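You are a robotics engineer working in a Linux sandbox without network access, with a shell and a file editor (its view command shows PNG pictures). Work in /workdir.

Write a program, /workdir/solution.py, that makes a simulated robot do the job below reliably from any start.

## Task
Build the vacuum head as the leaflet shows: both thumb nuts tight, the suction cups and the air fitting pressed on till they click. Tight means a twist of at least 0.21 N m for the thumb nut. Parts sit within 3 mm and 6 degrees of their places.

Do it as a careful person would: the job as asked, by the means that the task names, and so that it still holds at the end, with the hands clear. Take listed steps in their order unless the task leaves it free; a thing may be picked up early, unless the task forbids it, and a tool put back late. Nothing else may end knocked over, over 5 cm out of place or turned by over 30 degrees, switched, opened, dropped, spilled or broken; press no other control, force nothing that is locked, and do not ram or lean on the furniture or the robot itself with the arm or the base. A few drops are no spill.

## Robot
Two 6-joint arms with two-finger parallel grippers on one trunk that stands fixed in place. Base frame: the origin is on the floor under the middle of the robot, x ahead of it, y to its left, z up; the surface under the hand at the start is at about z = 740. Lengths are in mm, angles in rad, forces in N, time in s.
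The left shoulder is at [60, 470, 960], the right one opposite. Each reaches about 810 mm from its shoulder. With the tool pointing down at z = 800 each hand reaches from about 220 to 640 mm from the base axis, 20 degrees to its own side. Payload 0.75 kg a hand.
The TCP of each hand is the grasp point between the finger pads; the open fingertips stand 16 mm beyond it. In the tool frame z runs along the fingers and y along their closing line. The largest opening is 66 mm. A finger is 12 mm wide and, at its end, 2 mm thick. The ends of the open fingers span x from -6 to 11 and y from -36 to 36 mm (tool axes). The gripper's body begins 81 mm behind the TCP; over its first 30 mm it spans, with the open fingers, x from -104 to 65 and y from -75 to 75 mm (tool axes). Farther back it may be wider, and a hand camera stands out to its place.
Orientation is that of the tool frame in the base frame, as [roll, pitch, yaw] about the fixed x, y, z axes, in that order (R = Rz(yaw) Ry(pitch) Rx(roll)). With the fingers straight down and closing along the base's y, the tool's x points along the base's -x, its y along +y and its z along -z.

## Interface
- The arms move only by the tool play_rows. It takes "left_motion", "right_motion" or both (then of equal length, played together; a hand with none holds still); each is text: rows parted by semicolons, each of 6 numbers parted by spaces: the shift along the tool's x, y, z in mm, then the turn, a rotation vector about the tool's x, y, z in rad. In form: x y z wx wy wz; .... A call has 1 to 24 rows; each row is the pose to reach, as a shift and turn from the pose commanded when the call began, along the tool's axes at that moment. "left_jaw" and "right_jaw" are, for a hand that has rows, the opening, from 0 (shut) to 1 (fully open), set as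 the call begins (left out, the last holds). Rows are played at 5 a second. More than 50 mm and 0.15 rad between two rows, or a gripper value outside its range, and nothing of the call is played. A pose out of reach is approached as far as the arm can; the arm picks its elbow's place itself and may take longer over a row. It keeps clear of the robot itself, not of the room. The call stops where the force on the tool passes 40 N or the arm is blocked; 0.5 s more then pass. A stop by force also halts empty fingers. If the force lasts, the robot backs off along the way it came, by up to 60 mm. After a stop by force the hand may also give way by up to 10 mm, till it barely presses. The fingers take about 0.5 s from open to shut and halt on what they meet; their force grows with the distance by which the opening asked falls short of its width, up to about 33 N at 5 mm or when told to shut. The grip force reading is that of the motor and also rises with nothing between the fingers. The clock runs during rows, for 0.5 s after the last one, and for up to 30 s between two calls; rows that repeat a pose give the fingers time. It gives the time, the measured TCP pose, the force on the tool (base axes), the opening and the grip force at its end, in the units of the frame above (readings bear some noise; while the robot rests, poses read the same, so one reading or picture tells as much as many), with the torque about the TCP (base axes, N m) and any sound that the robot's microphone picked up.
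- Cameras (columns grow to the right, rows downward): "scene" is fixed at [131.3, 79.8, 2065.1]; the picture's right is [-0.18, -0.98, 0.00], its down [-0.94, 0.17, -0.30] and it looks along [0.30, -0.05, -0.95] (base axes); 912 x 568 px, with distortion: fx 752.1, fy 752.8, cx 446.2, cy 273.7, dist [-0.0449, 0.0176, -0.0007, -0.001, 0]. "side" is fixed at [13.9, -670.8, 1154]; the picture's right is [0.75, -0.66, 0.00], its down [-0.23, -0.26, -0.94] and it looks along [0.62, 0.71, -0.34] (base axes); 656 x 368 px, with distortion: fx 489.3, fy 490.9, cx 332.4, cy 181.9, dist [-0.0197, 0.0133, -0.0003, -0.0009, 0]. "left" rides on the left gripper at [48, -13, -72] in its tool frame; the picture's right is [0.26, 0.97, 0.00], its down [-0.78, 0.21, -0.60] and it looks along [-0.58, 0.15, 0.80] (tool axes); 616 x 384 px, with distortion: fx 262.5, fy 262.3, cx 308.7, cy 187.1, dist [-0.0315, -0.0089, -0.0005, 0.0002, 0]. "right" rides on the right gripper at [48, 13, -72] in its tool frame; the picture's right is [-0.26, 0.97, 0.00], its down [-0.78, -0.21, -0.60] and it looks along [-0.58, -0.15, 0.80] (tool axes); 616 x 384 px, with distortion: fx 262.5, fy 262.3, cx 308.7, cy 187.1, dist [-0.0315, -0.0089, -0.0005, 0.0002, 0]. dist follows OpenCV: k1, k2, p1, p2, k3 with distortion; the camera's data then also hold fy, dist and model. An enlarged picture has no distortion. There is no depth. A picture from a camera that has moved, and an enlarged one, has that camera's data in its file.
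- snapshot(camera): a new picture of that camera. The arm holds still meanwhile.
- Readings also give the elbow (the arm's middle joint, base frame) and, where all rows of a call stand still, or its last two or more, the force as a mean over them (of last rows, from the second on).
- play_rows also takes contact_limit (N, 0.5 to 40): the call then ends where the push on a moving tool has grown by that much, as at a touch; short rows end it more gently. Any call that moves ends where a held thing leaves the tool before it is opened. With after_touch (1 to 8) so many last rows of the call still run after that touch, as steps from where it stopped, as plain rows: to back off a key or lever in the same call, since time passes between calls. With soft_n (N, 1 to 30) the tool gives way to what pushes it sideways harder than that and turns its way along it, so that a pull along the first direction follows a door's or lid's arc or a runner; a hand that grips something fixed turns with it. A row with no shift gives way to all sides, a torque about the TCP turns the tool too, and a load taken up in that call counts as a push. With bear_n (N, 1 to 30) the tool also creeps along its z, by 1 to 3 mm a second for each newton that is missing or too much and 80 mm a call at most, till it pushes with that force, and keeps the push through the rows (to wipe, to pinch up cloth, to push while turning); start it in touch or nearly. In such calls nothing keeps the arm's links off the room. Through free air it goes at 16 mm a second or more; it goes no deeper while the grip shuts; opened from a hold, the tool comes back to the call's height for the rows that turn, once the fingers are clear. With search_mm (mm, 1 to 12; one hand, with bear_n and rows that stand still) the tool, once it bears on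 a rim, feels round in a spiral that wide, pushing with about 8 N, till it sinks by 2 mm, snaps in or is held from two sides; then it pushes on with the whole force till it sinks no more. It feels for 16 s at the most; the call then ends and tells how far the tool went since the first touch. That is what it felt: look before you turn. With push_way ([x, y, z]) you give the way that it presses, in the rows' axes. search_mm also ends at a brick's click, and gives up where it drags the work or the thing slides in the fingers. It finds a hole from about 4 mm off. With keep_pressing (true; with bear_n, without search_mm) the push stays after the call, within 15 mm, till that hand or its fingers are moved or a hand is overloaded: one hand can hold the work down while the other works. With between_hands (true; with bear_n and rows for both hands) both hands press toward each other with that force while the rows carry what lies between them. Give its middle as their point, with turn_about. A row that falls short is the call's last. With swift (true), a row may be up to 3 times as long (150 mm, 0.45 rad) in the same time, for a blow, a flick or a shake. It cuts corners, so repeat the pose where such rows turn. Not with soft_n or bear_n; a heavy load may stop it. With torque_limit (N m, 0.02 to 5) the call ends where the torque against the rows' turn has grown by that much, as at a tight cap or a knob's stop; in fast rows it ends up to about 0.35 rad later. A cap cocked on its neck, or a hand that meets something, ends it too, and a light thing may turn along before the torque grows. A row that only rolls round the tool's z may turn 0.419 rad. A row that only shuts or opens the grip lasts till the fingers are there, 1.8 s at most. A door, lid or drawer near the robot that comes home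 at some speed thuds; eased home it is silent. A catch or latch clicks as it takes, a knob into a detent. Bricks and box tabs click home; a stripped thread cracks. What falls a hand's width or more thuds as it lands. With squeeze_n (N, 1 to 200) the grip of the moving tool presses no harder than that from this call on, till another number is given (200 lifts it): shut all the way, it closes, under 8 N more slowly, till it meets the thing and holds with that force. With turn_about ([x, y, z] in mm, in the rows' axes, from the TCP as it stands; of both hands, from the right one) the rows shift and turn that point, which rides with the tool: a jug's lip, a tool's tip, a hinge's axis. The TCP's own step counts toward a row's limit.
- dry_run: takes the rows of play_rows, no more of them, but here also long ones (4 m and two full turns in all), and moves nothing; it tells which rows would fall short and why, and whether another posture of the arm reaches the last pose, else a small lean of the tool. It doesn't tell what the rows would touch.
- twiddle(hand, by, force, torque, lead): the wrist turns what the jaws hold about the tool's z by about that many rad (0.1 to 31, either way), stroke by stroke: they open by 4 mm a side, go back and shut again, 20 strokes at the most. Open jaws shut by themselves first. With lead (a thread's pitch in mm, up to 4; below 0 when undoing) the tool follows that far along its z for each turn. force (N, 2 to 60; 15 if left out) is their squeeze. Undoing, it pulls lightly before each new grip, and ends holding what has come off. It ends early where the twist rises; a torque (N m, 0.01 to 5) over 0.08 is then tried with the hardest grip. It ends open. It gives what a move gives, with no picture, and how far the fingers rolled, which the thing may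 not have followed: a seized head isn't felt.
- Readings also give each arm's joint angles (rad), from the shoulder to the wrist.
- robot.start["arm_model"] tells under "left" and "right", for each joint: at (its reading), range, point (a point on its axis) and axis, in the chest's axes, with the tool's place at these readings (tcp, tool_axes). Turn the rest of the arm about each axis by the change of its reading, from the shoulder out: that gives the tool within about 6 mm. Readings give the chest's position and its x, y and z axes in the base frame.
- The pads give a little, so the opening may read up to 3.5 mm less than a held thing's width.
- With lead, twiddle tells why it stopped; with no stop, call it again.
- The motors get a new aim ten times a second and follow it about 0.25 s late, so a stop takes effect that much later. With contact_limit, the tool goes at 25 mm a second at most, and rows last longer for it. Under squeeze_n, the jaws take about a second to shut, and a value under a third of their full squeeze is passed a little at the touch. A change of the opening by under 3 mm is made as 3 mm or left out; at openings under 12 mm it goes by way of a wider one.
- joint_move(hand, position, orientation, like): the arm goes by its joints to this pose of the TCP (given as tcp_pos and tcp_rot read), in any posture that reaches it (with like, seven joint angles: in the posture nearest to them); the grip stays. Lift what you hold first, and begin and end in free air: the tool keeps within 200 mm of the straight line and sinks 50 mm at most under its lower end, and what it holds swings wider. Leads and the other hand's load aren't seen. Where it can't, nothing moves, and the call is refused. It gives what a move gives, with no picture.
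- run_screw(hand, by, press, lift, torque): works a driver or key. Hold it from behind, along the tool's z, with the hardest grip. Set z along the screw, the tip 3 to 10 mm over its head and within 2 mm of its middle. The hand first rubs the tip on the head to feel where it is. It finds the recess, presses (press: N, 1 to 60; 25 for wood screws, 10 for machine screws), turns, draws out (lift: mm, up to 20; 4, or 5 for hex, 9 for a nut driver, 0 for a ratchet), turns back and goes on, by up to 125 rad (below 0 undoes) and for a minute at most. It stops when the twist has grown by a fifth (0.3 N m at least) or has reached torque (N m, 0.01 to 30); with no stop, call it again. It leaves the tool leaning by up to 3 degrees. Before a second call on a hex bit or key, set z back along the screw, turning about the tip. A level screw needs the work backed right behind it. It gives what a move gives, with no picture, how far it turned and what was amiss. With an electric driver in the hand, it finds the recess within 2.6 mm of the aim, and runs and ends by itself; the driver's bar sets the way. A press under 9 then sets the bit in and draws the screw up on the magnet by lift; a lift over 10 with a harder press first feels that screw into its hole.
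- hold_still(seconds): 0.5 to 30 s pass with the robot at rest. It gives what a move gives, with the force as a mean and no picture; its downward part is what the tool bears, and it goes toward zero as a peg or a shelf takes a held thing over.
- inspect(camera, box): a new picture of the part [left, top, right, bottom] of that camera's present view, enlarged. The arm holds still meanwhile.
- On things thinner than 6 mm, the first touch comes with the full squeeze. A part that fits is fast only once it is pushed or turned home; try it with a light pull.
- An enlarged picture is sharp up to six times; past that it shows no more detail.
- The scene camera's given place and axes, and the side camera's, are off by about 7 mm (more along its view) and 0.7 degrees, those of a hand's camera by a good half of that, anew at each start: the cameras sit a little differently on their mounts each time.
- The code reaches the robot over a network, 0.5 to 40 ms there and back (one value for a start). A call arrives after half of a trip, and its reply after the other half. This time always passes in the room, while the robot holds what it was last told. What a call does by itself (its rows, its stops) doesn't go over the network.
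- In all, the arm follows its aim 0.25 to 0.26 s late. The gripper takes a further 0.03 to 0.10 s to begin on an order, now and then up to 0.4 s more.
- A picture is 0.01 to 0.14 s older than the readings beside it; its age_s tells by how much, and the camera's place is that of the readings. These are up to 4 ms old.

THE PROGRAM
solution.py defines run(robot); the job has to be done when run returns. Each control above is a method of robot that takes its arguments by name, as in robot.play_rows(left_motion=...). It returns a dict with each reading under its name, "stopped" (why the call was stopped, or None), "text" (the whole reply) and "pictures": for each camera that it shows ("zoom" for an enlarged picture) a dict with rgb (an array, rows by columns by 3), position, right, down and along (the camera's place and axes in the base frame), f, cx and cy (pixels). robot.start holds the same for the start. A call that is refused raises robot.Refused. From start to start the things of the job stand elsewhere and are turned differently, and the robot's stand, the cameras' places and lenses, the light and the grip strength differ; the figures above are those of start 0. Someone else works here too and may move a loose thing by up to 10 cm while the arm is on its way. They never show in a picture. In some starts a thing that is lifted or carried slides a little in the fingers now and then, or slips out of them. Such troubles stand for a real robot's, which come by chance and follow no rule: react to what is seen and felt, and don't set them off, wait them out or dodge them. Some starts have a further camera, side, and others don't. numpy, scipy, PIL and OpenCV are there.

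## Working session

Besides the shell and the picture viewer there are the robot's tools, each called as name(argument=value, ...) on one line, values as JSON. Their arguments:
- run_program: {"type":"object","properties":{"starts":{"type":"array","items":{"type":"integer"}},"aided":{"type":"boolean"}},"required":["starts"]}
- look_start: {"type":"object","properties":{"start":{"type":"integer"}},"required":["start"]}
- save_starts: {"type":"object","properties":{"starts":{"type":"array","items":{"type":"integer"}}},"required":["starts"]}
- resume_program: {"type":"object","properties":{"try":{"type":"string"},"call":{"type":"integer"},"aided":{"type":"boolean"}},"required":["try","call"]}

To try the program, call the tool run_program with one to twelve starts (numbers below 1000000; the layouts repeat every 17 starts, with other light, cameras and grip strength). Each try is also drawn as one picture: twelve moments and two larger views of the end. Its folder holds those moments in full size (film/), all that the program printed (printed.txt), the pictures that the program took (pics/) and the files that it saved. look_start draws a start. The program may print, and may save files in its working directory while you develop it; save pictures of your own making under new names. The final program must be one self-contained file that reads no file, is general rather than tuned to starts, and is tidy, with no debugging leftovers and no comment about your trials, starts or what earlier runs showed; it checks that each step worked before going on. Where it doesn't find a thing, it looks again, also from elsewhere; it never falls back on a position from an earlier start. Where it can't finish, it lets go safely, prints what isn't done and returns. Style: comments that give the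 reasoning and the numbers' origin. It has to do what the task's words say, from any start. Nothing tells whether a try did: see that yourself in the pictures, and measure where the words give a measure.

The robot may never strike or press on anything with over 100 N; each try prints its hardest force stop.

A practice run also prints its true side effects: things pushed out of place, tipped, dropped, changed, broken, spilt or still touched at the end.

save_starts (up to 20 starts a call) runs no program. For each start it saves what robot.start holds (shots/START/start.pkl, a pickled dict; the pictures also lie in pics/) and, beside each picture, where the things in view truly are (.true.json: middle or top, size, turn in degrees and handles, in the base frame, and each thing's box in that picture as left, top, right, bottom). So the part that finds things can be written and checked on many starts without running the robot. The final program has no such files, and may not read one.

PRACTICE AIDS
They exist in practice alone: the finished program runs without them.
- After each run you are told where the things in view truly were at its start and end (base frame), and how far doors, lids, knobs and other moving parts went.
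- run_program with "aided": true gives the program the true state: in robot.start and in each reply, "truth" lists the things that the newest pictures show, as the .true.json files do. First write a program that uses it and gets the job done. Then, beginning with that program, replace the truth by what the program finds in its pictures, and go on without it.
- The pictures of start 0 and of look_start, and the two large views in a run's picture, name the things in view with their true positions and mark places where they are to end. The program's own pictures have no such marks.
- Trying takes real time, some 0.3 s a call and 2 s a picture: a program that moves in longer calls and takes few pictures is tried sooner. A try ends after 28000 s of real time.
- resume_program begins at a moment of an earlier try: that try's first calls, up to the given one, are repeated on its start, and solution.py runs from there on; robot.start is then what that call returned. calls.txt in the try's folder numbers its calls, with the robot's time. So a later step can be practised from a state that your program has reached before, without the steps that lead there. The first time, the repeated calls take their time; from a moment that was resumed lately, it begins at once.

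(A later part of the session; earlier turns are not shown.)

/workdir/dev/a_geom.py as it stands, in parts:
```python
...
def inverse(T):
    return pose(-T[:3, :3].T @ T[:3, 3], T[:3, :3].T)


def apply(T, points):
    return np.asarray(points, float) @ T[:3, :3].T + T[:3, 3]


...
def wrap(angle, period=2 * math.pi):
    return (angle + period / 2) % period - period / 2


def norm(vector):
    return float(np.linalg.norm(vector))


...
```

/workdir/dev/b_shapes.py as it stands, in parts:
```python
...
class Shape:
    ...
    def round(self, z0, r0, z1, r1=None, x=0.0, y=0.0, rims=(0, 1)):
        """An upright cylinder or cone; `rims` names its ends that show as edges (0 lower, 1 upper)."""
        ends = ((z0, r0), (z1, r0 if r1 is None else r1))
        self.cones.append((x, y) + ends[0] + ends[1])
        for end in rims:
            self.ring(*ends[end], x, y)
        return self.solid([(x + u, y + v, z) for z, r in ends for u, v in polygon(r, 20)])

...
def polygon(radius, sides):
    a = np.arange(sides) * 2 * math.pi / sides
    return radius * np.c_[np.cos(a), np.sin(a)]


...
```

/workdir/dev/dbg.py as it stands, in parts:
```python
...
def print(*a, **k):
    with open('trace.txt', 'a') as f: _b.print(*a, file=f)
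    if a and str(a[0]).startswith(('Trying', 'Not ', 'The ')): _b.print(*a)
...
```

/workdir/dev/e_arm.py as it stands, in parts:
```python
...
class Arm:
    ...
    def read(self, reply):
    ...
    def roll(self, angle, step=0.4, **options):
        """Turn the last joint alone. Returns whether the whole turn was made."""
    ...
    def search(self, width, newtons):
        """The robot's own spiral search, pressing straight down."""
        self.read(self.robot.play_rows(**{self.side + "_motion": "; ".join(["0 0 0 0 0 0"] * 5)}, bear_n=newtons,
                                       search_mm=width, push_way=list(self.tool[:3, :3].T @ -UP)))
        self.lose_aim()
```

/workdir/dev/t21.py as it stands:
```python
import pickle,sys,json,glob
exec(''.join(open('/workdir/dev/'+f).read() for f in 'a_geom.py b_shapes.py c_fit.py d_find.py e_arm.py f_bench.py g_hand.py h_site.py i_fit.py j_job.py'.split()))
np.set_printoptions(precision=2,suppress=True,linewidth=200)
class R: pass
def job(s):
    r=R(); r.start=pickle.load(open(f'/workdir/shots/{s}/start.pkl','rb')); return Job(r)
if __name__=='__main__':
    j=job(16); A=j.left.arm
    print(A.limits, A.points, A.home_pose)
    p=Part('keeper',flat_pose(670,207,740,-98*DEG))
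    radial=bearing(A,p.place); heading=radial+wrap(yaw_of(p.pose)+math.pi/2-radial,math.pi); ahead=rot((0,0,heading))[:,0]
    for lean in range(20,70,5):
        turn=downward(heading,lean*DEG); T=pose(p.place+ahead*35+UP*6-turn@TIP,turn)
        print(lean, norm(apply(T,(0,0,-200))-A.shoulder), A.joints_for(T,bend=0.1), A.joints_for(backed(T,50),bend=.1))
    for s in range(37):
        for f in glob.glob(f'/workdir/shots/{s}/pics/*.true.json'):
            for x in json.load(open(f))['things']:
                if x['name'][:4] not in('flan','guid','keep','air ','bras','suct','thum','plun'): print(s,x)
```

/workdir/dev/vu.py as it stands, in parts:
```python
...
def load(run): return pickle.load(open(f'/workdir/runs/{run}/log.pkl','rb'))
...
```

```bash
cd /workdir && awk '/== nut/{n++} n==1' runs/026_start16/trace.txt | grep -vE "^  L|roll -|centre 2.0" | cut -c1-150 | tail -62 | awk '!/roll 0.0/ || (++k%3==0)'; sed -n '/== keeper/,$p' runs/026_start10/trace.txt | cut -c1-170;  sed -n '/== keeper/,/Trying/p' runs/026_start30/trace.txt | cut -c1-170
```

```text
   centre 0.9 nut [-77.83  -0.18  47.89] yaw -6 err [-0.6 -0.2 -1.3  0.  -0.4] flange [359.95 -21.16] -31.5
   roll 4.80 True q6 2.382 lag 0.014 twist 0.05 w 26.5 F [ 1.7  5.4 -0.3]
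   centre 0.9 nut [-77.2    0.03  49.16] yaw -7 err [ 0.2 -0.   0.9  0.2 -0.5] flange [359.84 -21.42] -31.0
  STOP stopped in row 13 (right hand): the torque grew by the amount asked; the commanded pose is now the measured one
   roll 4.80 False q6 2.386 lag 0.003 twist -0.14 w 26.8 F [-0.3 -1.1 -1.1]
   centre 0.9 nut [-77.58   0.4   48.53] yaw -11 err [-0.6  0.1 -0.7 -0.4 -0.8] flange [360.3  -21.32] -30.9
  STOP stopped in row 2 (right hand): the torque grew by the amount asked; the commanded pose is now the measured one
   roll 4.80 False q6 -2.266 lag 0.013 twist -0.17 w 22.3 F [ 0.  -1.1 -0.1]
   centre 0.9 nut [-77.47  -0.21  46.64] yaw -12 err [-0.8  0.1 -0.4 -0.1 -0.1] flange [359.76 -23.42] -29.2
  STOP stopped in row 2 (right hand): the torque grew by the amount asked; the commanded pose is now the measured one
   roll 4.79 False q6 -2.339 lag 0.031 twist -0.29 w 24.5 F [-0.3 -0.5  1.3]
   roll 0.04 True q6 -2.258 lag 0.054 twist -0.15 w 22.9 F [1.8 1.3 1.9]
   roll 0.04 True q6 -2.152 lag 0.054 twist -0.01 w 20.7 F [ 1.8 -2.8 -0.3]
   roll 0.04 True q6 -2.051 lag 0.057 twist 0.10 w 19.4 F [4.5 2.6 2.4]
  STOP stopped in row 3 (right hand): the held thing left the tool; the commanded pose is now the measured one
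   roll 0.04 False q6 -1.941 lag 0.031 twist 0.05 w 0.0 F [ 2.4 -1.3 -1.2]
   roll 0.04 True q6 -1.839 lag 0.034 twist 0.03 w 0.0 F [-2.  -2.2 -0.2]
   roll 0.04 True q6 -1.732 lag 0.032 twist -0.00 w 0.0 F [ 0.6 -0.5 -1.6]
   roll 0.04 True q6 -1.628 lag 0.033 twist 0.03 w 0.0 F [-0.6 -1.7  0.6]
   roll 0.04 True q6 -1.523 lag 0.033 twist 0.04 w 0.0 F [1.3 1.5 0. ]
   roll 0.04 True q6 -1.417 lag 0.032 twist 0.03 w 0.0 F [-2.2 -3.   1.2]
   roll 0.04 True q6 -1.314 lag 0.034 twist 0.01 w 0.0 F [ 0.2  0.6 -0.2]
   roll 0.04 True q6 -1.210 lag 0.035 twist 0.06 w 0.0 F [ 0.9  1.4 -0.3]
   roll 0.04 True q6 -1.105 lag 0.035 twist 0.02 w 0.0 F [0.7 1.1 0.4]
   roll 0.04 True q6 -0.996 lag 0.031 twist 0.05 w 0.0 F [1.1 1.5 0.1]
   centre 0.9 nut [-77.47  -0.23  46.73] yaw -8 err [ 8.   0.7  5.8  6.1 -2.9] flange [346.04 -32.54] -8.8
Trying again: the fingers missed the nut on its stud
   find_again flange True [314. -46.] 0
   centre 0.9 nut [-77.62  -0.12  45.76] yaw 1 err [ 0.6 -1.  -2.5 -0.3  0.4] flange [316.79 -41.75] -1.3
  STOP stopped in row 3 (right hand): the torque grew by the amount asked; the commanded pose is now the measured one
   roll 4.78 False q6 -2.091 lag 0.038 twist -0.37 w 25.0 F [-0.3 -0.5 -0.4]
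   roll 0.04 True q6 -2.063 lag 0.081 twist 0.34 w 24.8 F [-0.5 -0.7  2. ]
== keeper [ 0.  0. 36.] t=338
  L51 l t=355 0.3s  corr [1.2 0.4 3. ] [-0.  0. -0.] ke1.0/489 
  L52 l t=357 0.1s  corr [-0.   0.1 -0.6] [-0.  0. -0.] ke0.9/634 
   raked
   find_again keeper True [566. 280.] -111
  L53 l t=381 0.1s  corr [-0.6 -1.1 -1.2] [ 0.6  0.4 -0. ] ke0.9/423 
  L54 l t=383 0.1s  corr [-0.   0.   0.1] [-0.   0.1  0. ] ke0.9/630 
   gripped keeper by left w 29.4 lean 4
  L55 l t=391 0.1s  corr [ 0.   0.  -0.1] [-0. -0.  0.] ke0.9/687 
  STOP stopped in row 7 (left hand): the held thing left the tool; the commanded pose is now the measured one
Trying again: the keeper slipped out of the fingers
   find_again keeper True [562. 282.] -111
  L56 l t=415 0.1s  corr [-0.1 -0.2  0.1] [-0. -0.  0.] ke0.9/408 
  L57 l t=416 0.1s  corr [-0.   0.1  0.5] [ 0. -0.  0.] ke0.9/626 
   gripped keeper by left w 29.4 lean 4
  L58 l t=420 0.1s  corr [-0.   0.  -0.1] [-0. -0. -0.] ke0.9/680 
   heading 0
  STOP stopped in row 7 (left hand): the held thing left the tool; the commanded pose is now the measured one
Trying again: the keeper slipped out of the fingers
   find_again keeper False [357.91 -25.15] 140
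Not finished: the keeper can't be found
== keeper [ 0.  0. 36.] t=359
  L58 l t=376 0.1s  corr [-1.2  2.9 -0. ] [0.3 0.  0. ] ke1.0/319 
  L59 l t=378 0.1s  corr [-0.2 -0.1 -0.3] [ 0.1 -0.   0. ] ke1.0/541 
   gripped keeper by left w 29.4 lean 4
  L60 l t=382 0.1s  corr [ 0.1  0.  -0.1] [-0. -0.  0.] ke0.9/586 
   heading 0
  STOP stopped in row 6 (left hand): the held thing left the tool; the commanded pose is now the measured one
  TEXT heard: thud
Trying again: the keeper slipped out of the fingers
```

```bash
cd /workdir && for r in 026_start14 026_start16; do sed -n '/== block/,/== plunger/p' runs/$r/trace.txt | grep -E "seen|lower|attached" | cut -c1-150; done; sed -n '/== keeper/,/Trying/p' runs/026_start6/trace.txt | cut -c1-190; grep -n -i "slip\|left the tool\|slid" runs/026_start10/calls.txt | head; ls runs/026_start10/film
```

```text
   seen: t 137 lift 39.9 (rim 46) err [ 0.3 -0.9  0. ] tilt 1.9 F [-1.8  5.3 -1.7] w 43.4
   seen: t 147 lift 28.0 (rim 46) err [-0.1  0.4  0.1] tilt 2.6 F [-2.6  5.5 -0.4] w 43.4
   seen: t 148 lift 23.3 (rim 46) err [-0.2  0.9 -0. ] tilt 0.3 F [ 2.8 -4.8 -3.8] w 43.4
   seen: t 157 lift 13.7 (rim 46) err [ 0.6 -0.3 -0.1] tilt 0.9 F [-3.2  4.5 -2.4] w 43.4
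   seen: t 172 lift 4.5 (rim 46) err [ 0.1  0.7 -0.1] tilt 0.7 F [-2.1  4.2  1. ] w 43.4
   seen: t 174 lift 3.9 (rim 46) err [ 0.   0.8 -0.1] tilt 0.4 F [ 3.2 -4.  -4.2] w 43.4
   seen: t 180 lift 6.2 (rim 46) err [-0.1  0.6 -0.1] tilt 0.3 F [-0.8  1.9  0.4] w 43.4
   seen: t 181 lift 6.4 (rim 46) err [-0.2  0.7 -0. ] tilt 0.2 F [ 3.  -5.9 -4. ] w 43.4
   seen: t 189 lift 3.1 (rim 46) err [ 0.   0.8 -0.1] tilt 0.4 F [-2.8  4.   0.4] w 43.4
   seen: t 190 lift 3.6 (rim 46) err [-0.1  0.7 -0.2] tilt 0.1 F [ 2.7 -4.7 -4.4] w 43.4
   seen: t 195 lift 3.6 (rim 46) err [-0.5  0.   0.1] tilt 0.5 F [-1.7  2.4 -0.6] w 43.4
   seen: t 196 lift 5.1 (rim 46) err [-0.2  0.8 -0. ] tilt 0.2 F [-0.7  2.5 -4.1] w 43.4
   seen: t 201 lift 5.5 (rim 46) err [-0.2  0.9 -0. ] tilt 0.2 F [-2.9  4.4  1.2] w 43.4
   seen: t 202 lift 5.5 (rim 46) err [ 0.7  0.5 -0. ] tilt 0.3 F [ 3.  -3.8 -2.7] w 43.4
   seen: t 210 lift 1.7 (rim 46) err [ 0.   0.6 -0. ] tilt 0.8 F [-4.9  5.3  3.1] w 43.4
   seen: t 211 lift 1.3 (rim 46) err [-0.   0.6 -0. ] tilt 0.7 F [ 1.8 -3.4 -3.1] w 43.4
   seen: t 219 lift 1.2 (rim 46) err [-0.   0.6 -0.1] tilt 0.6 F [-1.3  3.   2.9] w 43.4
   seen: t 220 lift 1.1 (rim 46) err [-0.4  0.3  0.2] tilt 0.5 F [ 2.9 -5.7 -3.3] w 43.4
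   seen: t 227 lift 0.6 (rim 46) err [-0.1  0.7 -0.2] tilt 0.1 F [-0.9  0.7  2.9] w 43.4
   lower: t 227 lift 0.6 (rim 46) err [-0.1  0.7 -0.2] tilt 0.1 F [-0.9  0.7  2.9] w 43.4
   attached block at [ 0.64 -0.45 12.05] support 0.99/379; flange [349.25 -15.09] -23.3
   seen: t 190 lift 40.7 (rim 46) err [-0.1  1.1  0. ] tilt 2.2 F [0.7 2.7 0. ] w 43.6
   seen: t 198 lift 36.1 (rim 46) err [-0.9  1.   0.6] tilt 2.2 F [-2.1  2.7 -0.9] w 43.6
   seen: t 199 lift 38.3 (rim 46) err [-1.2  0.6  0.4] tilt 0.3 F [ 3.3 -5.1 -2.6] w 43.6
   seen: t 205 lift 39.0 (rim 46) err [-1.5  0.7  0.5] tilt 0.5 F [ 0.1  2.3 -1.6] w 43.6
   seen: t 206 lift 39.0 (rim 46) err [-0.8  0.3  0.4] tilt 0.3 F [ 4.2 -6.3 -4.5] w 43.6
   seen: t 218 lift 34.3 (rim 46) err [-0.2 -0.  -0.5] tilt 1.5 F [ 0.5  2.7 -0.5] w 43.6
   seen: t 219 lift 36.6 (rim 46) err [ 0.2  0.7 -0.1] tilt 0.2 F [ 2.8 -5.1 -3.5] w 43.6
   seen: t 230 lift 32.9 (rim 46) err [ 0.1  0.9 -0.1] tilt 0.5 F [-0.9  4.  -1. ] w 43.6
   seen: t 231 lift 34.9 (rim 46) err [ 0.   0.8 -0.1] tilt 0.4 F [ 3.3 -5.  -3.1] w 43.6
   seen: t 248 lift 27.1 (rim 46) err [-0.   0.4 -0.1] tilt 2.6 F [-6.   9.4  0.2] w 43.6
   seen: t 249 lift 24.9 (rim 46) err [-0.4  1.1  0.3] tilt 0.2 F [ 3.  -5.8 -3.8] w 43.6
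   seen: t 258 lift 25.7 (rim 46) err [ 0.4 -0.7  0.1] tilt 1.1 F [-2.1  4.4 -0.5] w 43.6
   seen: t 259 lift 27.4 (rim 46) err [ 0.1  1.  -0.2] tilt 0.7 F [ 2.9 -3.3 -2.8] w 43.6
   seen: t 273 lift 22.2 (rim 46) err [-0.2  0.8  0.1] tilt 1.0 F [-5.2  4.6  1.2] w 43.6
   seen: t 274 lift 22.3 (rim 46) err [-0.4  0.5 -0.1] tilt 0.2 F [ 2.  -6.  -3.5] w 43.6
   seen: t 285 lift 12.4 (rim 46) err [ 0.6 -0.4 -0.1] tilt 2.3 F [-1.   5.  -1.6] w 43.6
   seen: t 286 lift 9.5 (rim 46) err [-0.3  0.6  0.1] tilt 0.3 F [ 2.3 -4.  -3.3] w 43.6
   seen: t 300 lift 4.2 (rim 46) err [-0.1  0.7 -0.1] tilt 0.6 F [-1.1  3.9  0.2] w 43.6
   seen: t 302 lift 4.4 (rim 46) err [-0.1  0.8 -0. ] tilt 0.1 F [ 3.2 -5.9 -4.4] w 43.6
   seen: t 311 lift 1.0 (rim 46) err [-0.2  0.6  0.1] tilt 0.5 F [-2.7  5.8 -0.1] w 43.6
   lower: t 311 lift 1.0 (rim 46) err [-0.2  0.6  0.1] tilt 0.5 F [-2.7  5.8 -0.1] w 43.6
   attached block at [ 0.37 -0.38 12.05] support 1.00/414; flange [358.24 -22.8 ] -31.7
== keeper [ 0.  0. 36.] t=357
  L52 l t=373 0.1s  corr [-0.5  0.6  1.2] [-0.4 -0.6 -0.1] ke1.0/446 ho0.9/119 
  L53 l t=375 0.1s  corr [-0.  -0.  -0.3] [-0.  -0.3  0. ] ke1.0/673 ho0.9/133 fi0.7/11 
   gripped keeper by left w 29.3 lean 20
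  L54 l t=379 0.1s  corr [0.2 0.  0.2] [ 0.1  0.  -0. ] ke1.0/611 ho0.9/81 
   heading 0
  L55 l t=388 0.7s  corr [ 2.9  2.3 -0.5] [0.7 0.2 0.4] fl0.2/44 bl1.0/54 ke0.9/588 ho0.9/41 nu0.8/65 nu0.8/74 held [ 3.87 -0.12 18.73] [-19.22  -0.21]
Trying again: the flange is not where it was
00_0s.png
01_19s.png
02_46s.png
03_73s.png
04_102s.png
05_131s.png
06_165s.png
07_205s.png
08_259s.png
09_323s.png
10_393s.png
11_445s.png
```

```bash
cd /workdir && tail -22 runs/026_start10/calls.txt | cut -c1-200; python3 - <<'P'
import cv2,numpy as np,glob
r='runs/026_start10/'
ims=[cv2.imread(r+'L055.jpg'),cv2.imread(r+'L058.jpg')]
p=sorted(glob.glob(r+'pics/*scene*.png'))[-2:]; print(p)
sc=[cv2.resize(cv2.imread(f)[130:420,150:615],(616,384)) for f in p]
cv2.imwrite('m1.png',np.vstack([np.hstack(ims),np.hstack(sc)]))
P
```

```text
363 412.3 s play_rows
364 413.4 s play_rows
365 414.6 s play_rows
366 414.6 s snapshot
367 416.2 s play_rows
368 416.2 s snapshot
369 417.4 s play_rows
370 418.2 s play_rows
371 419.7 s play_rows
372 419.7 s snapshot
373 421.8 s play_rows
374 423.7 s play_rows
375 429.1 s play_rows
376 430.2 s play_rows
377 431.1 s play_rows
378 431.8 s play_rows
379 434.2 s play_rows
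380 436.1 s play_rows
381 441.5 s play_rows
382 443.6 s play_rows
383 444.5 s play_rows
384 444.6 s snapshot
['runs/026_start10/pics/399_scene.png', 'runs/026_start10/pics/422_scene.png']
```

View /workdir/m1.png

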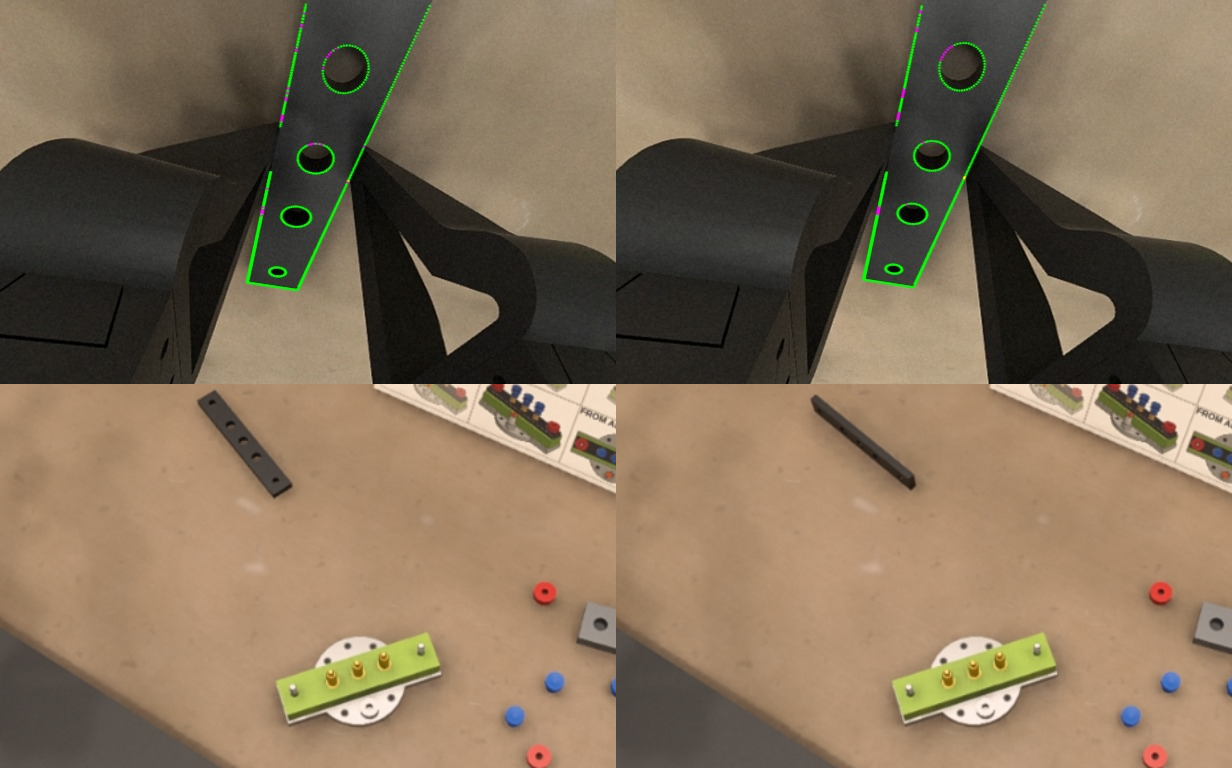

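```bash
cd /workdir && cat > dev/t23.py <<'P'
import glob,re,os,sys,numpy as np
for d in sorted(sum([glob.glob('/workdir/runs/%s*'%a) for a in sys.argv[1:]],[])):
    f=d+'/trace.txt' if os.path.exists(d+'/trace.txt') else d+'/printed.txt'
    out=[];need=None
    for l in open(f):
        m=re.search(r'gripped (\w+) by (\w+) w ([\d.]+) lean (\d+)',l)
        if m: need=(m[1],int(m[4]))
        if 'left the tool' in l: out.append('DROP')
        m=re.search(r'held \[(.*?)\] \[(.*?)\]',l)
        if m and need:
            o=np.array(m[1].split(),float); a=np.array(m[2].split(),float)
            gz={'block':10,'keeper':2,'plunger':31,'nut':3.5,'cup':6,'fitting':17}[need[0]]
            L=np.radians(need[1]); ex=np.array([4,0,15.8])+(gz+6*np.sin(L))*np.array([np.sin(L),0,np.cos(L)])
            dd=o-ex
            out.append('%s(%.0f,%.0f|%.0f)'%(need[0][:2],dd[0],dd[2],a[0]+np.degrees(np.sin(L))) if abs(dd[2])>2 or abs(dd[0])>2.5 or abs(a[0]+np.degrees(np.sin(L)))>3 else '.'); need=None
    print(d.split('/')[-1],' '.join(out))
P
python3 dev/t23.py 023 024 025 026
```

```text
023_start3 . pl(-4,-1|0) . . . . . . . . .
024_start0 . pl(-3,-5|3) pl(2,4|2) . . . . . . . .
024_start4 nu(-1,1|3) . DROP . . . . . . . DROP . . . .
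024_start7 . . pl(1,-2|-0) . . . . . . . fi(-3,-2|0)
025_start10 
025_start12 . . . . . . . . . . .
025_start16 . . . . .
025_start5 . . . pl(-0,-2|1) . . . . . . . .
025_start6 . . . .
025_start8 DROP . . . . . . . . . . .
026_start10 . . . pl(-1,-2|1) DROP DROP
026_start11 . . . . . . nu(-2,3|2) DROP
026_start14 . pl(-1,-2|1) . . . . . . . . .
026_start15 . . . . . . . . . . .
026_start16 . . . . . . . DROP . . . . .
026_start18 . . pl(-3,-2|1) . . . . . . . .
026_start19 . . . . . . . . . . .
026_start30 . . . . DROP . . . . . . .
026_start6 . . . . . . . . . . .
026_start9 . . . . . . . . . . .
```

```bash
cd /workdir && grep -B4 -A3 "left the tool" runs/024_start4/printed.txt | cut -c1-170; sed -n '/== plunger/,/== keeper/p' runs/024_start0/printed.txt | grep -E "held|gripped" | sed 's/corr.*held//' | head -24
```

```text
  L13 l t=131 0.2s  corr [ 0.3 -0.1  0.5] [-0.   0.1 -0.1] fl1.0/670 ho0.9/162 cu1.0/76 pl0.9/50 pl0.9/29 
  L14 l t=132 0.2s  corr [-0.1  0.2 -0.5] [0.  0.1 0. ] fl0.9/818 ho0.9/173 pl0.9/54 pl0.9/38 
   gripped flange by left w 21.8 lean 16
  L15 l t=140 0.2s  corr [ 0.1 -0.   0.4] [-0.1  0.   0. ] fl0.9/564 ho0.9/113 pl0.9/49 
  STOP stopped in row 4 (left hand): the held thing left the tool; the commanded pose is now the measured one
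   dragged to [360. -10.] -35
   find_again flange True [402.  -4.] -57
  L16 l t=171 0.3s  corr [-0.2  0.1 -0. ] [ 0.1 -0.1 -0. ] fl1.0/482 ho0.9/324 nu0.7/40 cu1.0/62 cu1.0/23 cu1.0/45 pl1.0/45 pl0.9/38 pl0.9/37 fi0.8/27 
--
   roll 0.04 True q6 -1.293 lag 0.023 twist 0.18 w 20.8 F [-2.6 -5.4  1.5]
   roll 0.04 True q6 -1.260 lag 0.025 twist 0.23 w 20.2 F [-0.1 -2.7  5.7]
   roll 0.04 True q6 -1.225 lag 0.025 twist 0.23 w 20.0 F [-2.  -4.4  1.2]
   roll 0.04 True q6 -1.194 lag 0.029 twist 0.21 w 19.5 F [-2.4 -4.2  2.6]
  STOP stopped in row 3 (right hand): the held thing left the tool; the commanded pose is now the measured one
   roll 0.04 False q6 -1.153 lag -0.001 twist -0.00 w 0.0 F [-0.6 -0.6  0.9]
   roll 0.04 True q6 -1.126 lag 0.007 twist 0.04 w 0.0 F [-0.4 -0.4 -0.6]
   roll 0.04 True q6 -1.098 lag 0.014 twist 0.04 w 0.0 F [-1.1 -1.3  0.6]
   gripped plunger by right w 10.5 lean 16
  L28 r t=226 0.3s   [10.43  0.19 42.6 ] [-13.03   0.7 ]
  L29 r t=228 0.2s   [10.29  0.24 43.07] [-13.5    0.53]
  L30 r t=229 0.2s   [10.25  0.18 43.22] [-13.56   0.55]
  L31 r t=233 0.2s   [10.62  0.18 43.92] [-14.81   0.23]
  L32 r t=238 0.2s   [10.81  0.16 44.27] [-15.43   0.12]
  L33 r t=239 0.2s   [10.82  0.17 44.6 ] [-15.75  -0.03]
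  L34 r t=246 0.2s   [10.97  0.16 44.64] [-15.99  -0.04]
   gripped plunger by right w 10.5 lean 12
  L39 r t=271 0.5s   [13.11  0.18 51.49] [-9.86  0.93]
  L40 r t=273 0.2s   [12.63  0.07 53.05] [-10.15   0.69]
  L41 r t=276 0.2s   [12.57  0.   53.7 ] [-10.5    0.54]
  L42 r t=284 0.2s   [12.95  0.07 54.71] [-11.75   0.08]
  L43 r t=288 0.2s   [13.01  0.08 54.92] [-11.97  -0.01]
  L44 r t=289 0.2s   [13.01  0.06 54.98] [-12.02  -0.  ]
  L45 r t=296 0.2s   [13.13  0.   54.99] [-12.17   0.06]
   gripped plunger by right w 10.5 lean 12
  L50 r t=322 0.2s   [ 9.5   0.01 45.64] [-11.32  -0.09]
  L51 r t=324 0.2s   [ 9.56  0.2  44.54] [-10.43   0.26]
  L52 r t=326 0.2s   [ 9.61  0.22 44.22] [-10.25   0.37]
  L53 r t=332 0.2s   [ 9.94  0.2  44.98] [-11.45   0.04]
  STOP stopped in row 5 (right hand): it sank and bears again, or is held from two sides; the commanded pose is now the measured one
  L54 r t=336 0.2s   [10.12 -0.08 45.28] [-12.     0.35]
```

```bash
cd /workdir && tail -14 runs/026_start11/trace.txt | cut -c1-200; python3 - <<'P'
import pickle,numpy as np
np.set_printoptions(precision=2,suppress=True,linewidth=200)
L=pickle.load(open('runs/026_start11/log.pkl','rb'))
for e in L[-12:]: print(round(e['t']),e['what'],e['q'],e['aim']-e['q'],e['slack'][:,0])
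import cv2
cv2.imwrite('m1.png',cv2.resize(cv2.imread('runs/026_start6/L055.jpg'),None,fx=1.5,fy=1.5))
P
```

```text
  STOP stopped in row 4 (right hand): the held thing left the tool; the commanded pose is now the measured one
   roll 4.83 False q6 -1.265 lag 0.602 twist 0.08 w 0.0 F [ 1.1 -1.6 -1.5]
  L185 r t=1178 0.7s  corr [ 0.5 -0.1  0.4] [0.  0.1 0. ] fl0.8/735 bl1.0/208 ke1.0/176 nu0.1/20 
   centre 2.0 nut [77.32 -0.02 53.89] yaw -8 err [ 6.9 15.2  3.3 -4.7 -0.6] flange [313.07 -37.28] -114.9
  L186 r t=1183 0.7s  corr [ 0.7  1.3 -0.6] [0.5 0.  0. ] fl0.9/991 bl1.0/314 ke1.0/365 nu0.3/29 pl0.9/84 
   centre 0.9 nut [77.32 -0.02 53.89] yaw -8 err [ -0.1  -7.7  -0.8 -11.1  -0.7] flange [301.47 -40.3 ] -124.1
Trying again: the fingers missed the nut on its stud
  TEXT right hand out of reach, approached as far as the arm can: row 8 (row 8: the arm is stretched; short by 9.0 mm and 0.035 rad)
   find_again flange True [274. -50.] -141
  L187 r t=1230 0.0s FAIL corr [0. 0. 0.] [0. 0. 0.]  
Trying again: the flange is not where it was
Not finished: the right arm doesn't reach [ 300. -620.  980.]
  TEXT right hand out of reach, approached as far as the arm can: row 23 (row 23: joint 4 at its end (1 is at the shoulder); short by 12.0 mm and 0.087 rad)
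  TEXT right hand out of reach, approached as far as the arm can: row 1 (row 1: joint 4 at its end (1 is at the shoulder); short by 6.0 mm and 0.052 rad)
1196 touch [ 1.04  0.37  1.85  0.15  0.81 -2.37] [-0.14  0.01 -0.2  -0.22 -0.08  0.72] [-0.12  0.05 -0.23 -0.23 -0.06  0.76]
1197 free [ 1.05  0.36  1.82  0.12  0.86 -2.29] [-0.14  0.02 -0.22 -0.22 -0.06  0.7 ] [-0.13  0.04 -0.21 -0.22 -0.06  0.72]
1204 free [ 0.11  0.94  0.27 -0.31  1.74 -0.61] [-0.82 -1.12  1.6   0.07 -0.48  0.82] [-0.72 -0.95  1.34  0.03 -0.42  0.8 ]
1211 free [-0.63  0.33  2.06 -0.37  0.7  -0.24] [-0.66 -1.5   1.36  0.39  0.2   0.51] [-0.66 -1.41  1.34  0.33  0.11  0.56]
1213 free [-0.6   0.33  2.04 -0.32  0.71 -0.26] [-0.69 -1.53  1.32  0.34  0.23  0.51] [-0.68 -1.48  1.34  0.33  0.18  0.53]
1221 free [-0.52  0.19  2.05 -0.59  1.09 -1.32] [ 1.01 -1.32  1.1   0.91  0.1   1.97] [ 0.76 -1.36  1.15  0.82  0.1   1.76]
1230 free [-0.63  0.02  2.06 -1.2   0.85 -1.08] [ 2.57 -1.03  0.91  2.    0.26  2.95] [ 2.31 -1.09  0.95  1.84  0.24  2.78]
1232 touch [-0.6   0.02  2.08 -1.01  1.01 -1.19] [ 2.29 -1.08  0.92  1.65  0.08  2.9 ] [ 2.31 -1.09  0.95  1.84  0.24  2.78]
1233 touch [-0.6   0.02  2.09 -1.    1.01 -1.2 ] [ 2.29 -1.08  0.92  1.64  0.08  2.9 ] [ 2.31 -1.09  0.95  1.84  0.24  2.78]
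1235 touch [-0.59  0.03  2.07 -1.32  0.96 -1.27] [ 2.31 -1.15  0.9   2.21  0.35  2.75] [ 2.31 -1.09  0.95  1.84  0.24  2.78]
1241 free [-0.56  0.07  2.02 -2.3   1.35 -0.1 ] [ 2.31 -1.38  0.99  4.12  0.21  2.36] [ 2.31 -1.33  1.    3.8   0.21  2.41]
1247 free [-0.52  0.13  1.99 -3.06  2.09 -0.48] [ 2.26 -1.68  1.09  6.84 -0.57  2.36] [ 2.27 -1.62  1.07  6.42 -0.46  2.38]
```

View /workdir/m1.png

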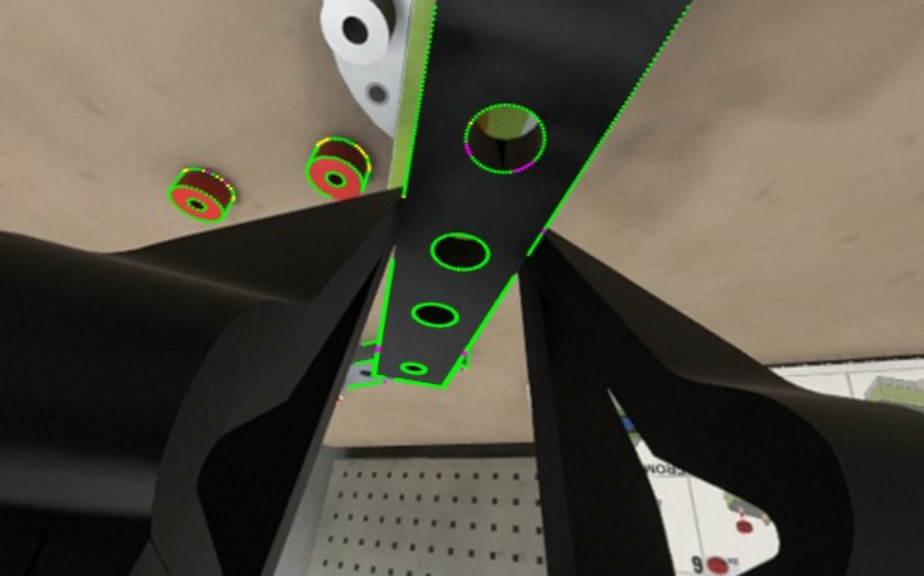

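```bash
cd /workdir && cat runs/024*/printed.txt runs/02[56]*/trace.txt | grep attached | python3 -c "
import sys,re,numpy as np,collections
D=collections.defaultdict(list)
for l in sys.stdin:
    m=re.search(r'attached (\w+) at \[(.*?)\] support ([\d.]+)/(\d+)',l)
    o=np.array(m[2].split(),float); D[m[1]].append((o[2],float(m[3]),int(m[4]),o[1]))
for k,v in D.items():
    v=np.array(v); print(k,len(v),'z',np.percentile(v[:,0],[0,10,50,90,100]).round(1),'sup',np.percentile(v[:,1],[0,5,10,50]).round(2),'n',np.percentile(v[:,2],[0,10,50]))
"; python3 - <<'P'
import cv2,numpy as np,re
L=open('/workdir/runs/026_start30/trace.txt').read().split('\n')
n=[int(re.search(r'L(\d+)',L[i-1])[1]) for i,l in enumerate(L) if 'attached' in l]
ims=[cv2.resize(cv2.imread('/workdir/runs/026_start30/L%03d.jpg'%n[k])[:300,90:520],(430,300)) for k in (0,2,4,5,8,10)]
cv2.imwrite('/workdir/m1.png',np.vstack([np.hstack(ims[:3]),np.hstack(ims[3:])]))
P
```

```text
block 18 z [11.7 11.8 12.1 12.3 12.3] sup [0.97 0.99 0.99 1.  ] n [379.  390.8 415. ]
plunger 54 z [11.1 11.4 12.  12.7 13. ] sup [0.84 0.88 0.91 0.95] n [68.  77.3 85.5]
keeper 15 z [35.9 36.  36.2 36.7 36.8] sup [0.97 0.98 0.98 0.99] n [270. 336. 464.]
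nut 30 z [52.6 52.9 53.3 53.6 53.8] sup [0.78 0.79 0.8  0.88] n [102. 106. 118.]
cup 42 z [61.6 61.9 62.3 62.4 62.5] sup [0.87 0.88 0.89 0.94] n [ 85.   98.  103.5]
fitting 14 z [13.4 13.4 13.7 14.2 14.3] sup [0.86 0.86 0.87 0.95] n [ 83.   87.5 101. ]
```

View /workdir/m1.png

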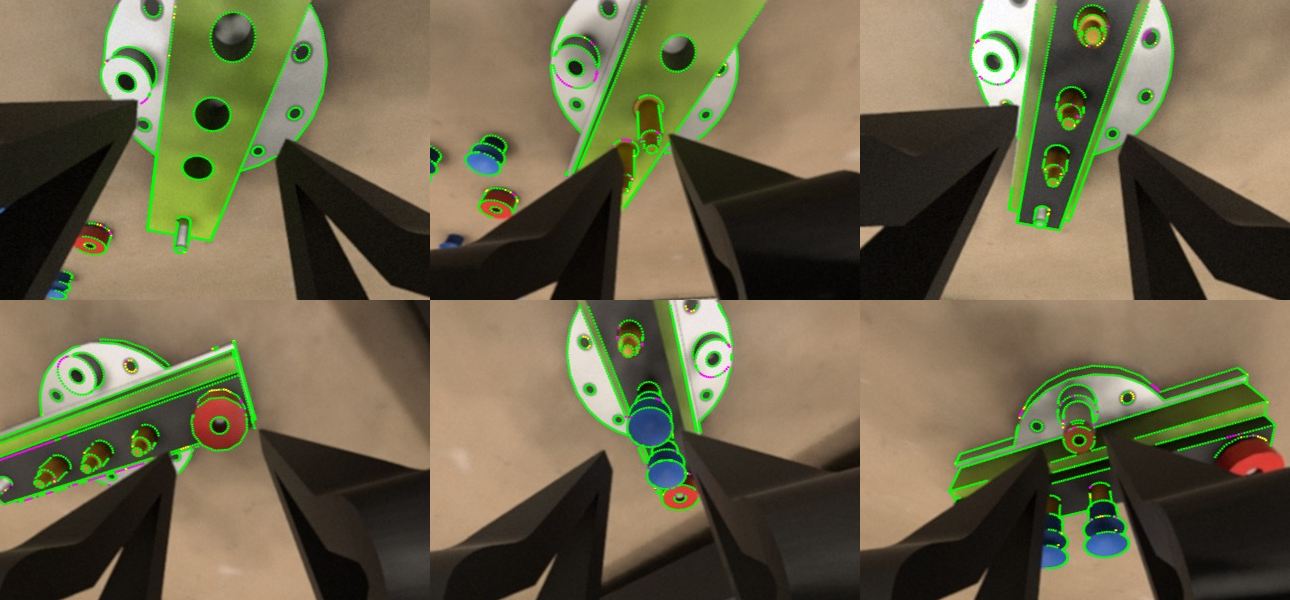

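```bash
cd /workdir && awk '/== nut/{n++} n==2' runs/026_start11/trace.txt | grep -E "^  L" | sed -n '9,26p' | cut -c1-140; python3 - <<'P'
import cv2,numpy as np,re,pickle
L=open('/workdir/runs/026_start11/trace.txt').read().split('== nut')[2].split('\n')
n=[int(re.search(r'L(\d+)',L[i-1])[1]) for i,l in enumerate(L) if 'centre' in l]
print(n[:22])
ims=[cv2.resize(cv2.imread('/workdir/runs/026_start11/L%03d.jpg'%n[k]),(640,400)) for k in (2,3,5,20)]
cv2.imwrite('/workdir/m1.png',np.vstack([np.hstack(ims[:2]),np.hstack(ims[2:])]))
P
```

```text
  L99 r t=662 0.2s  corr [ 0.  -0.2 -0.2] [ 0. -0.  0.] fl1.0/982 bl1.0/237 ke1.0/345 ho0.8/91 nu0.9/122 cu1.0/84 cu1.0/41 pl1.0/53 pl1.0/55
  L100 r t=664 0.3s  corr [-0.   0.1 -0.2] [-0.1  0.1  0.1] fl0.8/1016 bl0.9/170 ke1.0/380 nu0.8/283 pl1.0/86 
  L101 r t=666 0.3s  corr [-0.1 -0.  -0.2] [-0.1  0.   0. ] fl0.8/985 bl0.9/150 ke1.0/347 nu0.8/332 pl1.0/47 
  L102 r t=668 0.5s  corr [-1.2 -0.9  0.4] [ 0.2 -0.1  0.1] fl0.8/887 bl0.9/169 ke0.8/97 nu0.8/330 
  L103 r t=677 0.3s  corr [ 0.6 -1.1  0.7] [-0.1 -0.2 -0. ] fl0.9/1230 bl1.0/310 ke1.0/352 nu0.8/345 pl0.4/73 
  L104 r t=684 0.5s  corr [-1.2  1.  -0.1] [-0.1 -0.1 -0. ] fl0.7/924 bl0.9/116 ke0.8/175 nu0.7/338 
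  L105 r t=692 0.2s  corr [ 0.7 -0.7 -0.2] [0.  0.1 0. ] fl0.9/1447 bl1.0/325 ke1.0/372 nu0.8/358 pl0.9/156 
  L106 r t=697 0.5s  corr [-1.3  0.9  2.5] [-1.7 -1.8 -0. ] fl0.7/863 bl0.6/139 ke0.7/119 nu0.8/313 
  L107 r t=707 0.5s  corr [ 0.1  0.2 -0.8] [ 0.1 -0.2  0. ] fl0.7/694 bl0.6/99 ke0.7/52 nu0.8/364 
  L108 r t=710 0.2s  corr [-0.1 -0.   0.6] [0.7 0.7 0. ] fl0.8/916 bl0.8/127 ke1.0/221 nu0.8/357 
  L109 r t=720 0.6s  corr [ 1.3 -1.1 -2.2] [ 0.9  1.2 -0.1] fl0.9/1146 bl1.0/350 ke1.0/399 nu0.5/179 pl1.0/169 
  L110 r t=725 0.5s  corr [-1.1  0.7 -0. ] [ 0.2 -0.1 -0. ] fl0.8/647 bl0.9/163 ke0.8/178 nu0.4/163 
  L111 r t=734 0.6s  corr [ 0.7 -0.8  0.3] [-0.1  0.2 -0. ] fl0.9/1073 bl1.0/308 ke1.0/367 nu0.4/171 cu1.0/13 pl1.0/164 
  L112 r t=738 0.5s  corr [-1.  1. -0.] [ 0.1 -0.2 -0. ] fl0.8/676 bl0.9/179 ke1.0/222 nu0.4/171 
  L113 r t=746 0.6s  corr [ 1.  -0.9  0.2] [-0.1  0.2 -0. ] fl0.9/1064 bl1.0/300 ke1.0/360 nu0.4/153 cu1.0/19 pl1.0/163 
  L114 r t=750 0.5s  corr [-1.2  0.7 -0.6] [ 0.2 -0.1  0. ] fl0.8/645 bl0.9/142 ke1.0/223 nu0.3/122 
  L115 r t=758 0.6s  corr [ 1.3 -0.4  0.5] [-0.2  0.   0. ] fl0.9/1052 bl1.0/290 ke1.0/365 nu0.2/71 cu1.0/19 pl0.9/159 
  L116 r t=762 0.5s  corr [-1.3  0.6 -0.4] [ 0.2 -0.2 -0. ] fl0.8/593 bl0.9/129 ke1.0/226 nu0.3/114 
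[101, 102, 103, 104, 105, 106, 107, 108, 109, 110, 111, 112, 113, 114, 115, 116, 117, 118, 119, 120, 121, 122]
```

View /workdir/m1.png

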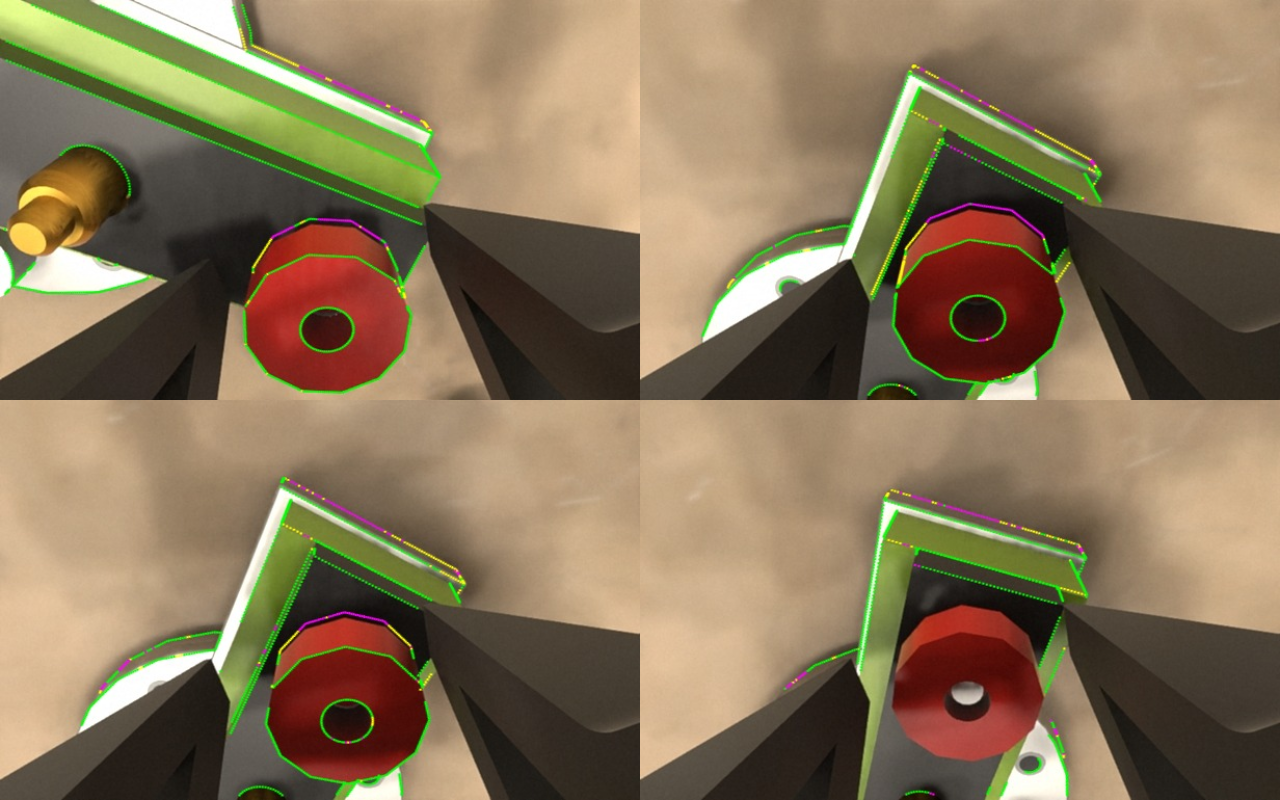

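```bash
cd /workdir && cat > dev/t24.py <<'P'
from t21 import *
import re
res=[]
for run in ('026_start30','026_start15','026_start19','026_start9'):
    L=open(f'/workdir/runs/{run}/trace.txt').read().split('\n')
    ns=[int(re.search(r'L(\d+)',L[i-1])[1]) for i,l in enumerate(L) if 'centre' in l and L[i-1].startswith('  L')]
    sc=np.zeros(17)
    for n in ns[:16]:
        d=pickle.load(open(f'/workdir/runs/{run}/L{n:03d}.pkl','rb'))
        cam=d['tool']@d['mount']; K=d['K']; im=cv2.GaussianBlur(d['rgb'].astype(np.float32),(0,0),1)
        nut=min([p for p in d['parts'] if p[0]=='nut'],key=lambda p:norm(p[1][:3,3]-d['tool'][:3,3]))
        eye=apply(inverse(nut[1]),cam[:3,3]); a0=math.atan2(eye[1],eye[0])
        P=polygon(14,12); pts=np.vstack([a+(b-a)*t for a,b in zip(P,np.roll(P,1,0)) for t in np.linspace(.1,.9,5)])
        pts=pts[np.abs(wrap(np.arctan2(pts[:,1],pts[:,0])-a0))<0.7]
        prof=[]
        for z in np.arange(0,8.6,.5):
            s=apply(inverse(cam)@nut[1],np.c_[pts,np.full(len(pts),z)]); px=(s[:,:2]/s[:,2:]*np.diag(K)[:2]+K[:2,2]).astype(np.float32)
            v=cv2.remap(im,px[None],None,cv2.INTER_LINEAR)[0]; prof.append((v[:,0]-v[:,1]).mean())
        sc+=np.diff(prof)
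    print(run,(np.arange(17)*.5+.25)[sc.argmax()],(sc/16).round())
P
cd dev; python3 t24.py; cd ..; python3 - <<'P'
import cv2,glob,numpy as np,re
L=open('/workdir/runs/026_start30/trace.txt').read().split('\n')
import pickle
i=[k for k,l in enumerate(L) if 'gripped nut' in l][0]
n=int(re.search(r'L(\d+)',L[i-2])[1]); d=pickle.load(open('/workdir/runs/026_start30/L%03d.pkl'%n,'rb'))
n2=int(re.search(r'L(\d+)',[l for l in L if 'nu' in l and l.startswith('  L')][3])[1])
a=cv2.resize(d['rgb'][30:230,180:480,::-1],None,fx=2,fy=2,interpolation=cv2.INTER_CUBIC)
b=cv2.resize(cv2.imread('/workdir/runs/026_start6/L055.jpg')[70:170,100:250],None,fx=4,fy=4,interpolation=cv2.INTER_CUBIC)
cv2.imwrite('/workdir/m1.png',np.hstack([a,b]))
P
```

```text
026_start30 4.75 [-0.  0.  0.  0.  1.  3.  6. 11. 16. 18. 14.  8.  4.  1.  0.  0.  0.]
026_start15 4.75 [ 0.  0.  0.  0.  1.  2.  4.  8. 14. 16. 14.  8.  3.  1.  0.  0.  0.]
026_start19 4.75 [ 0.  0.  0.  0.  0.  1.  3.  9. 18. 24. 20. 10.  3.  1.  0.  0.  0.]
026_start9 4.75 [ 0.  0.  0.  0.  1.  2.  6. 11. 16. 18. 15.  9.  4.  1.  0.  0.  0.]
```

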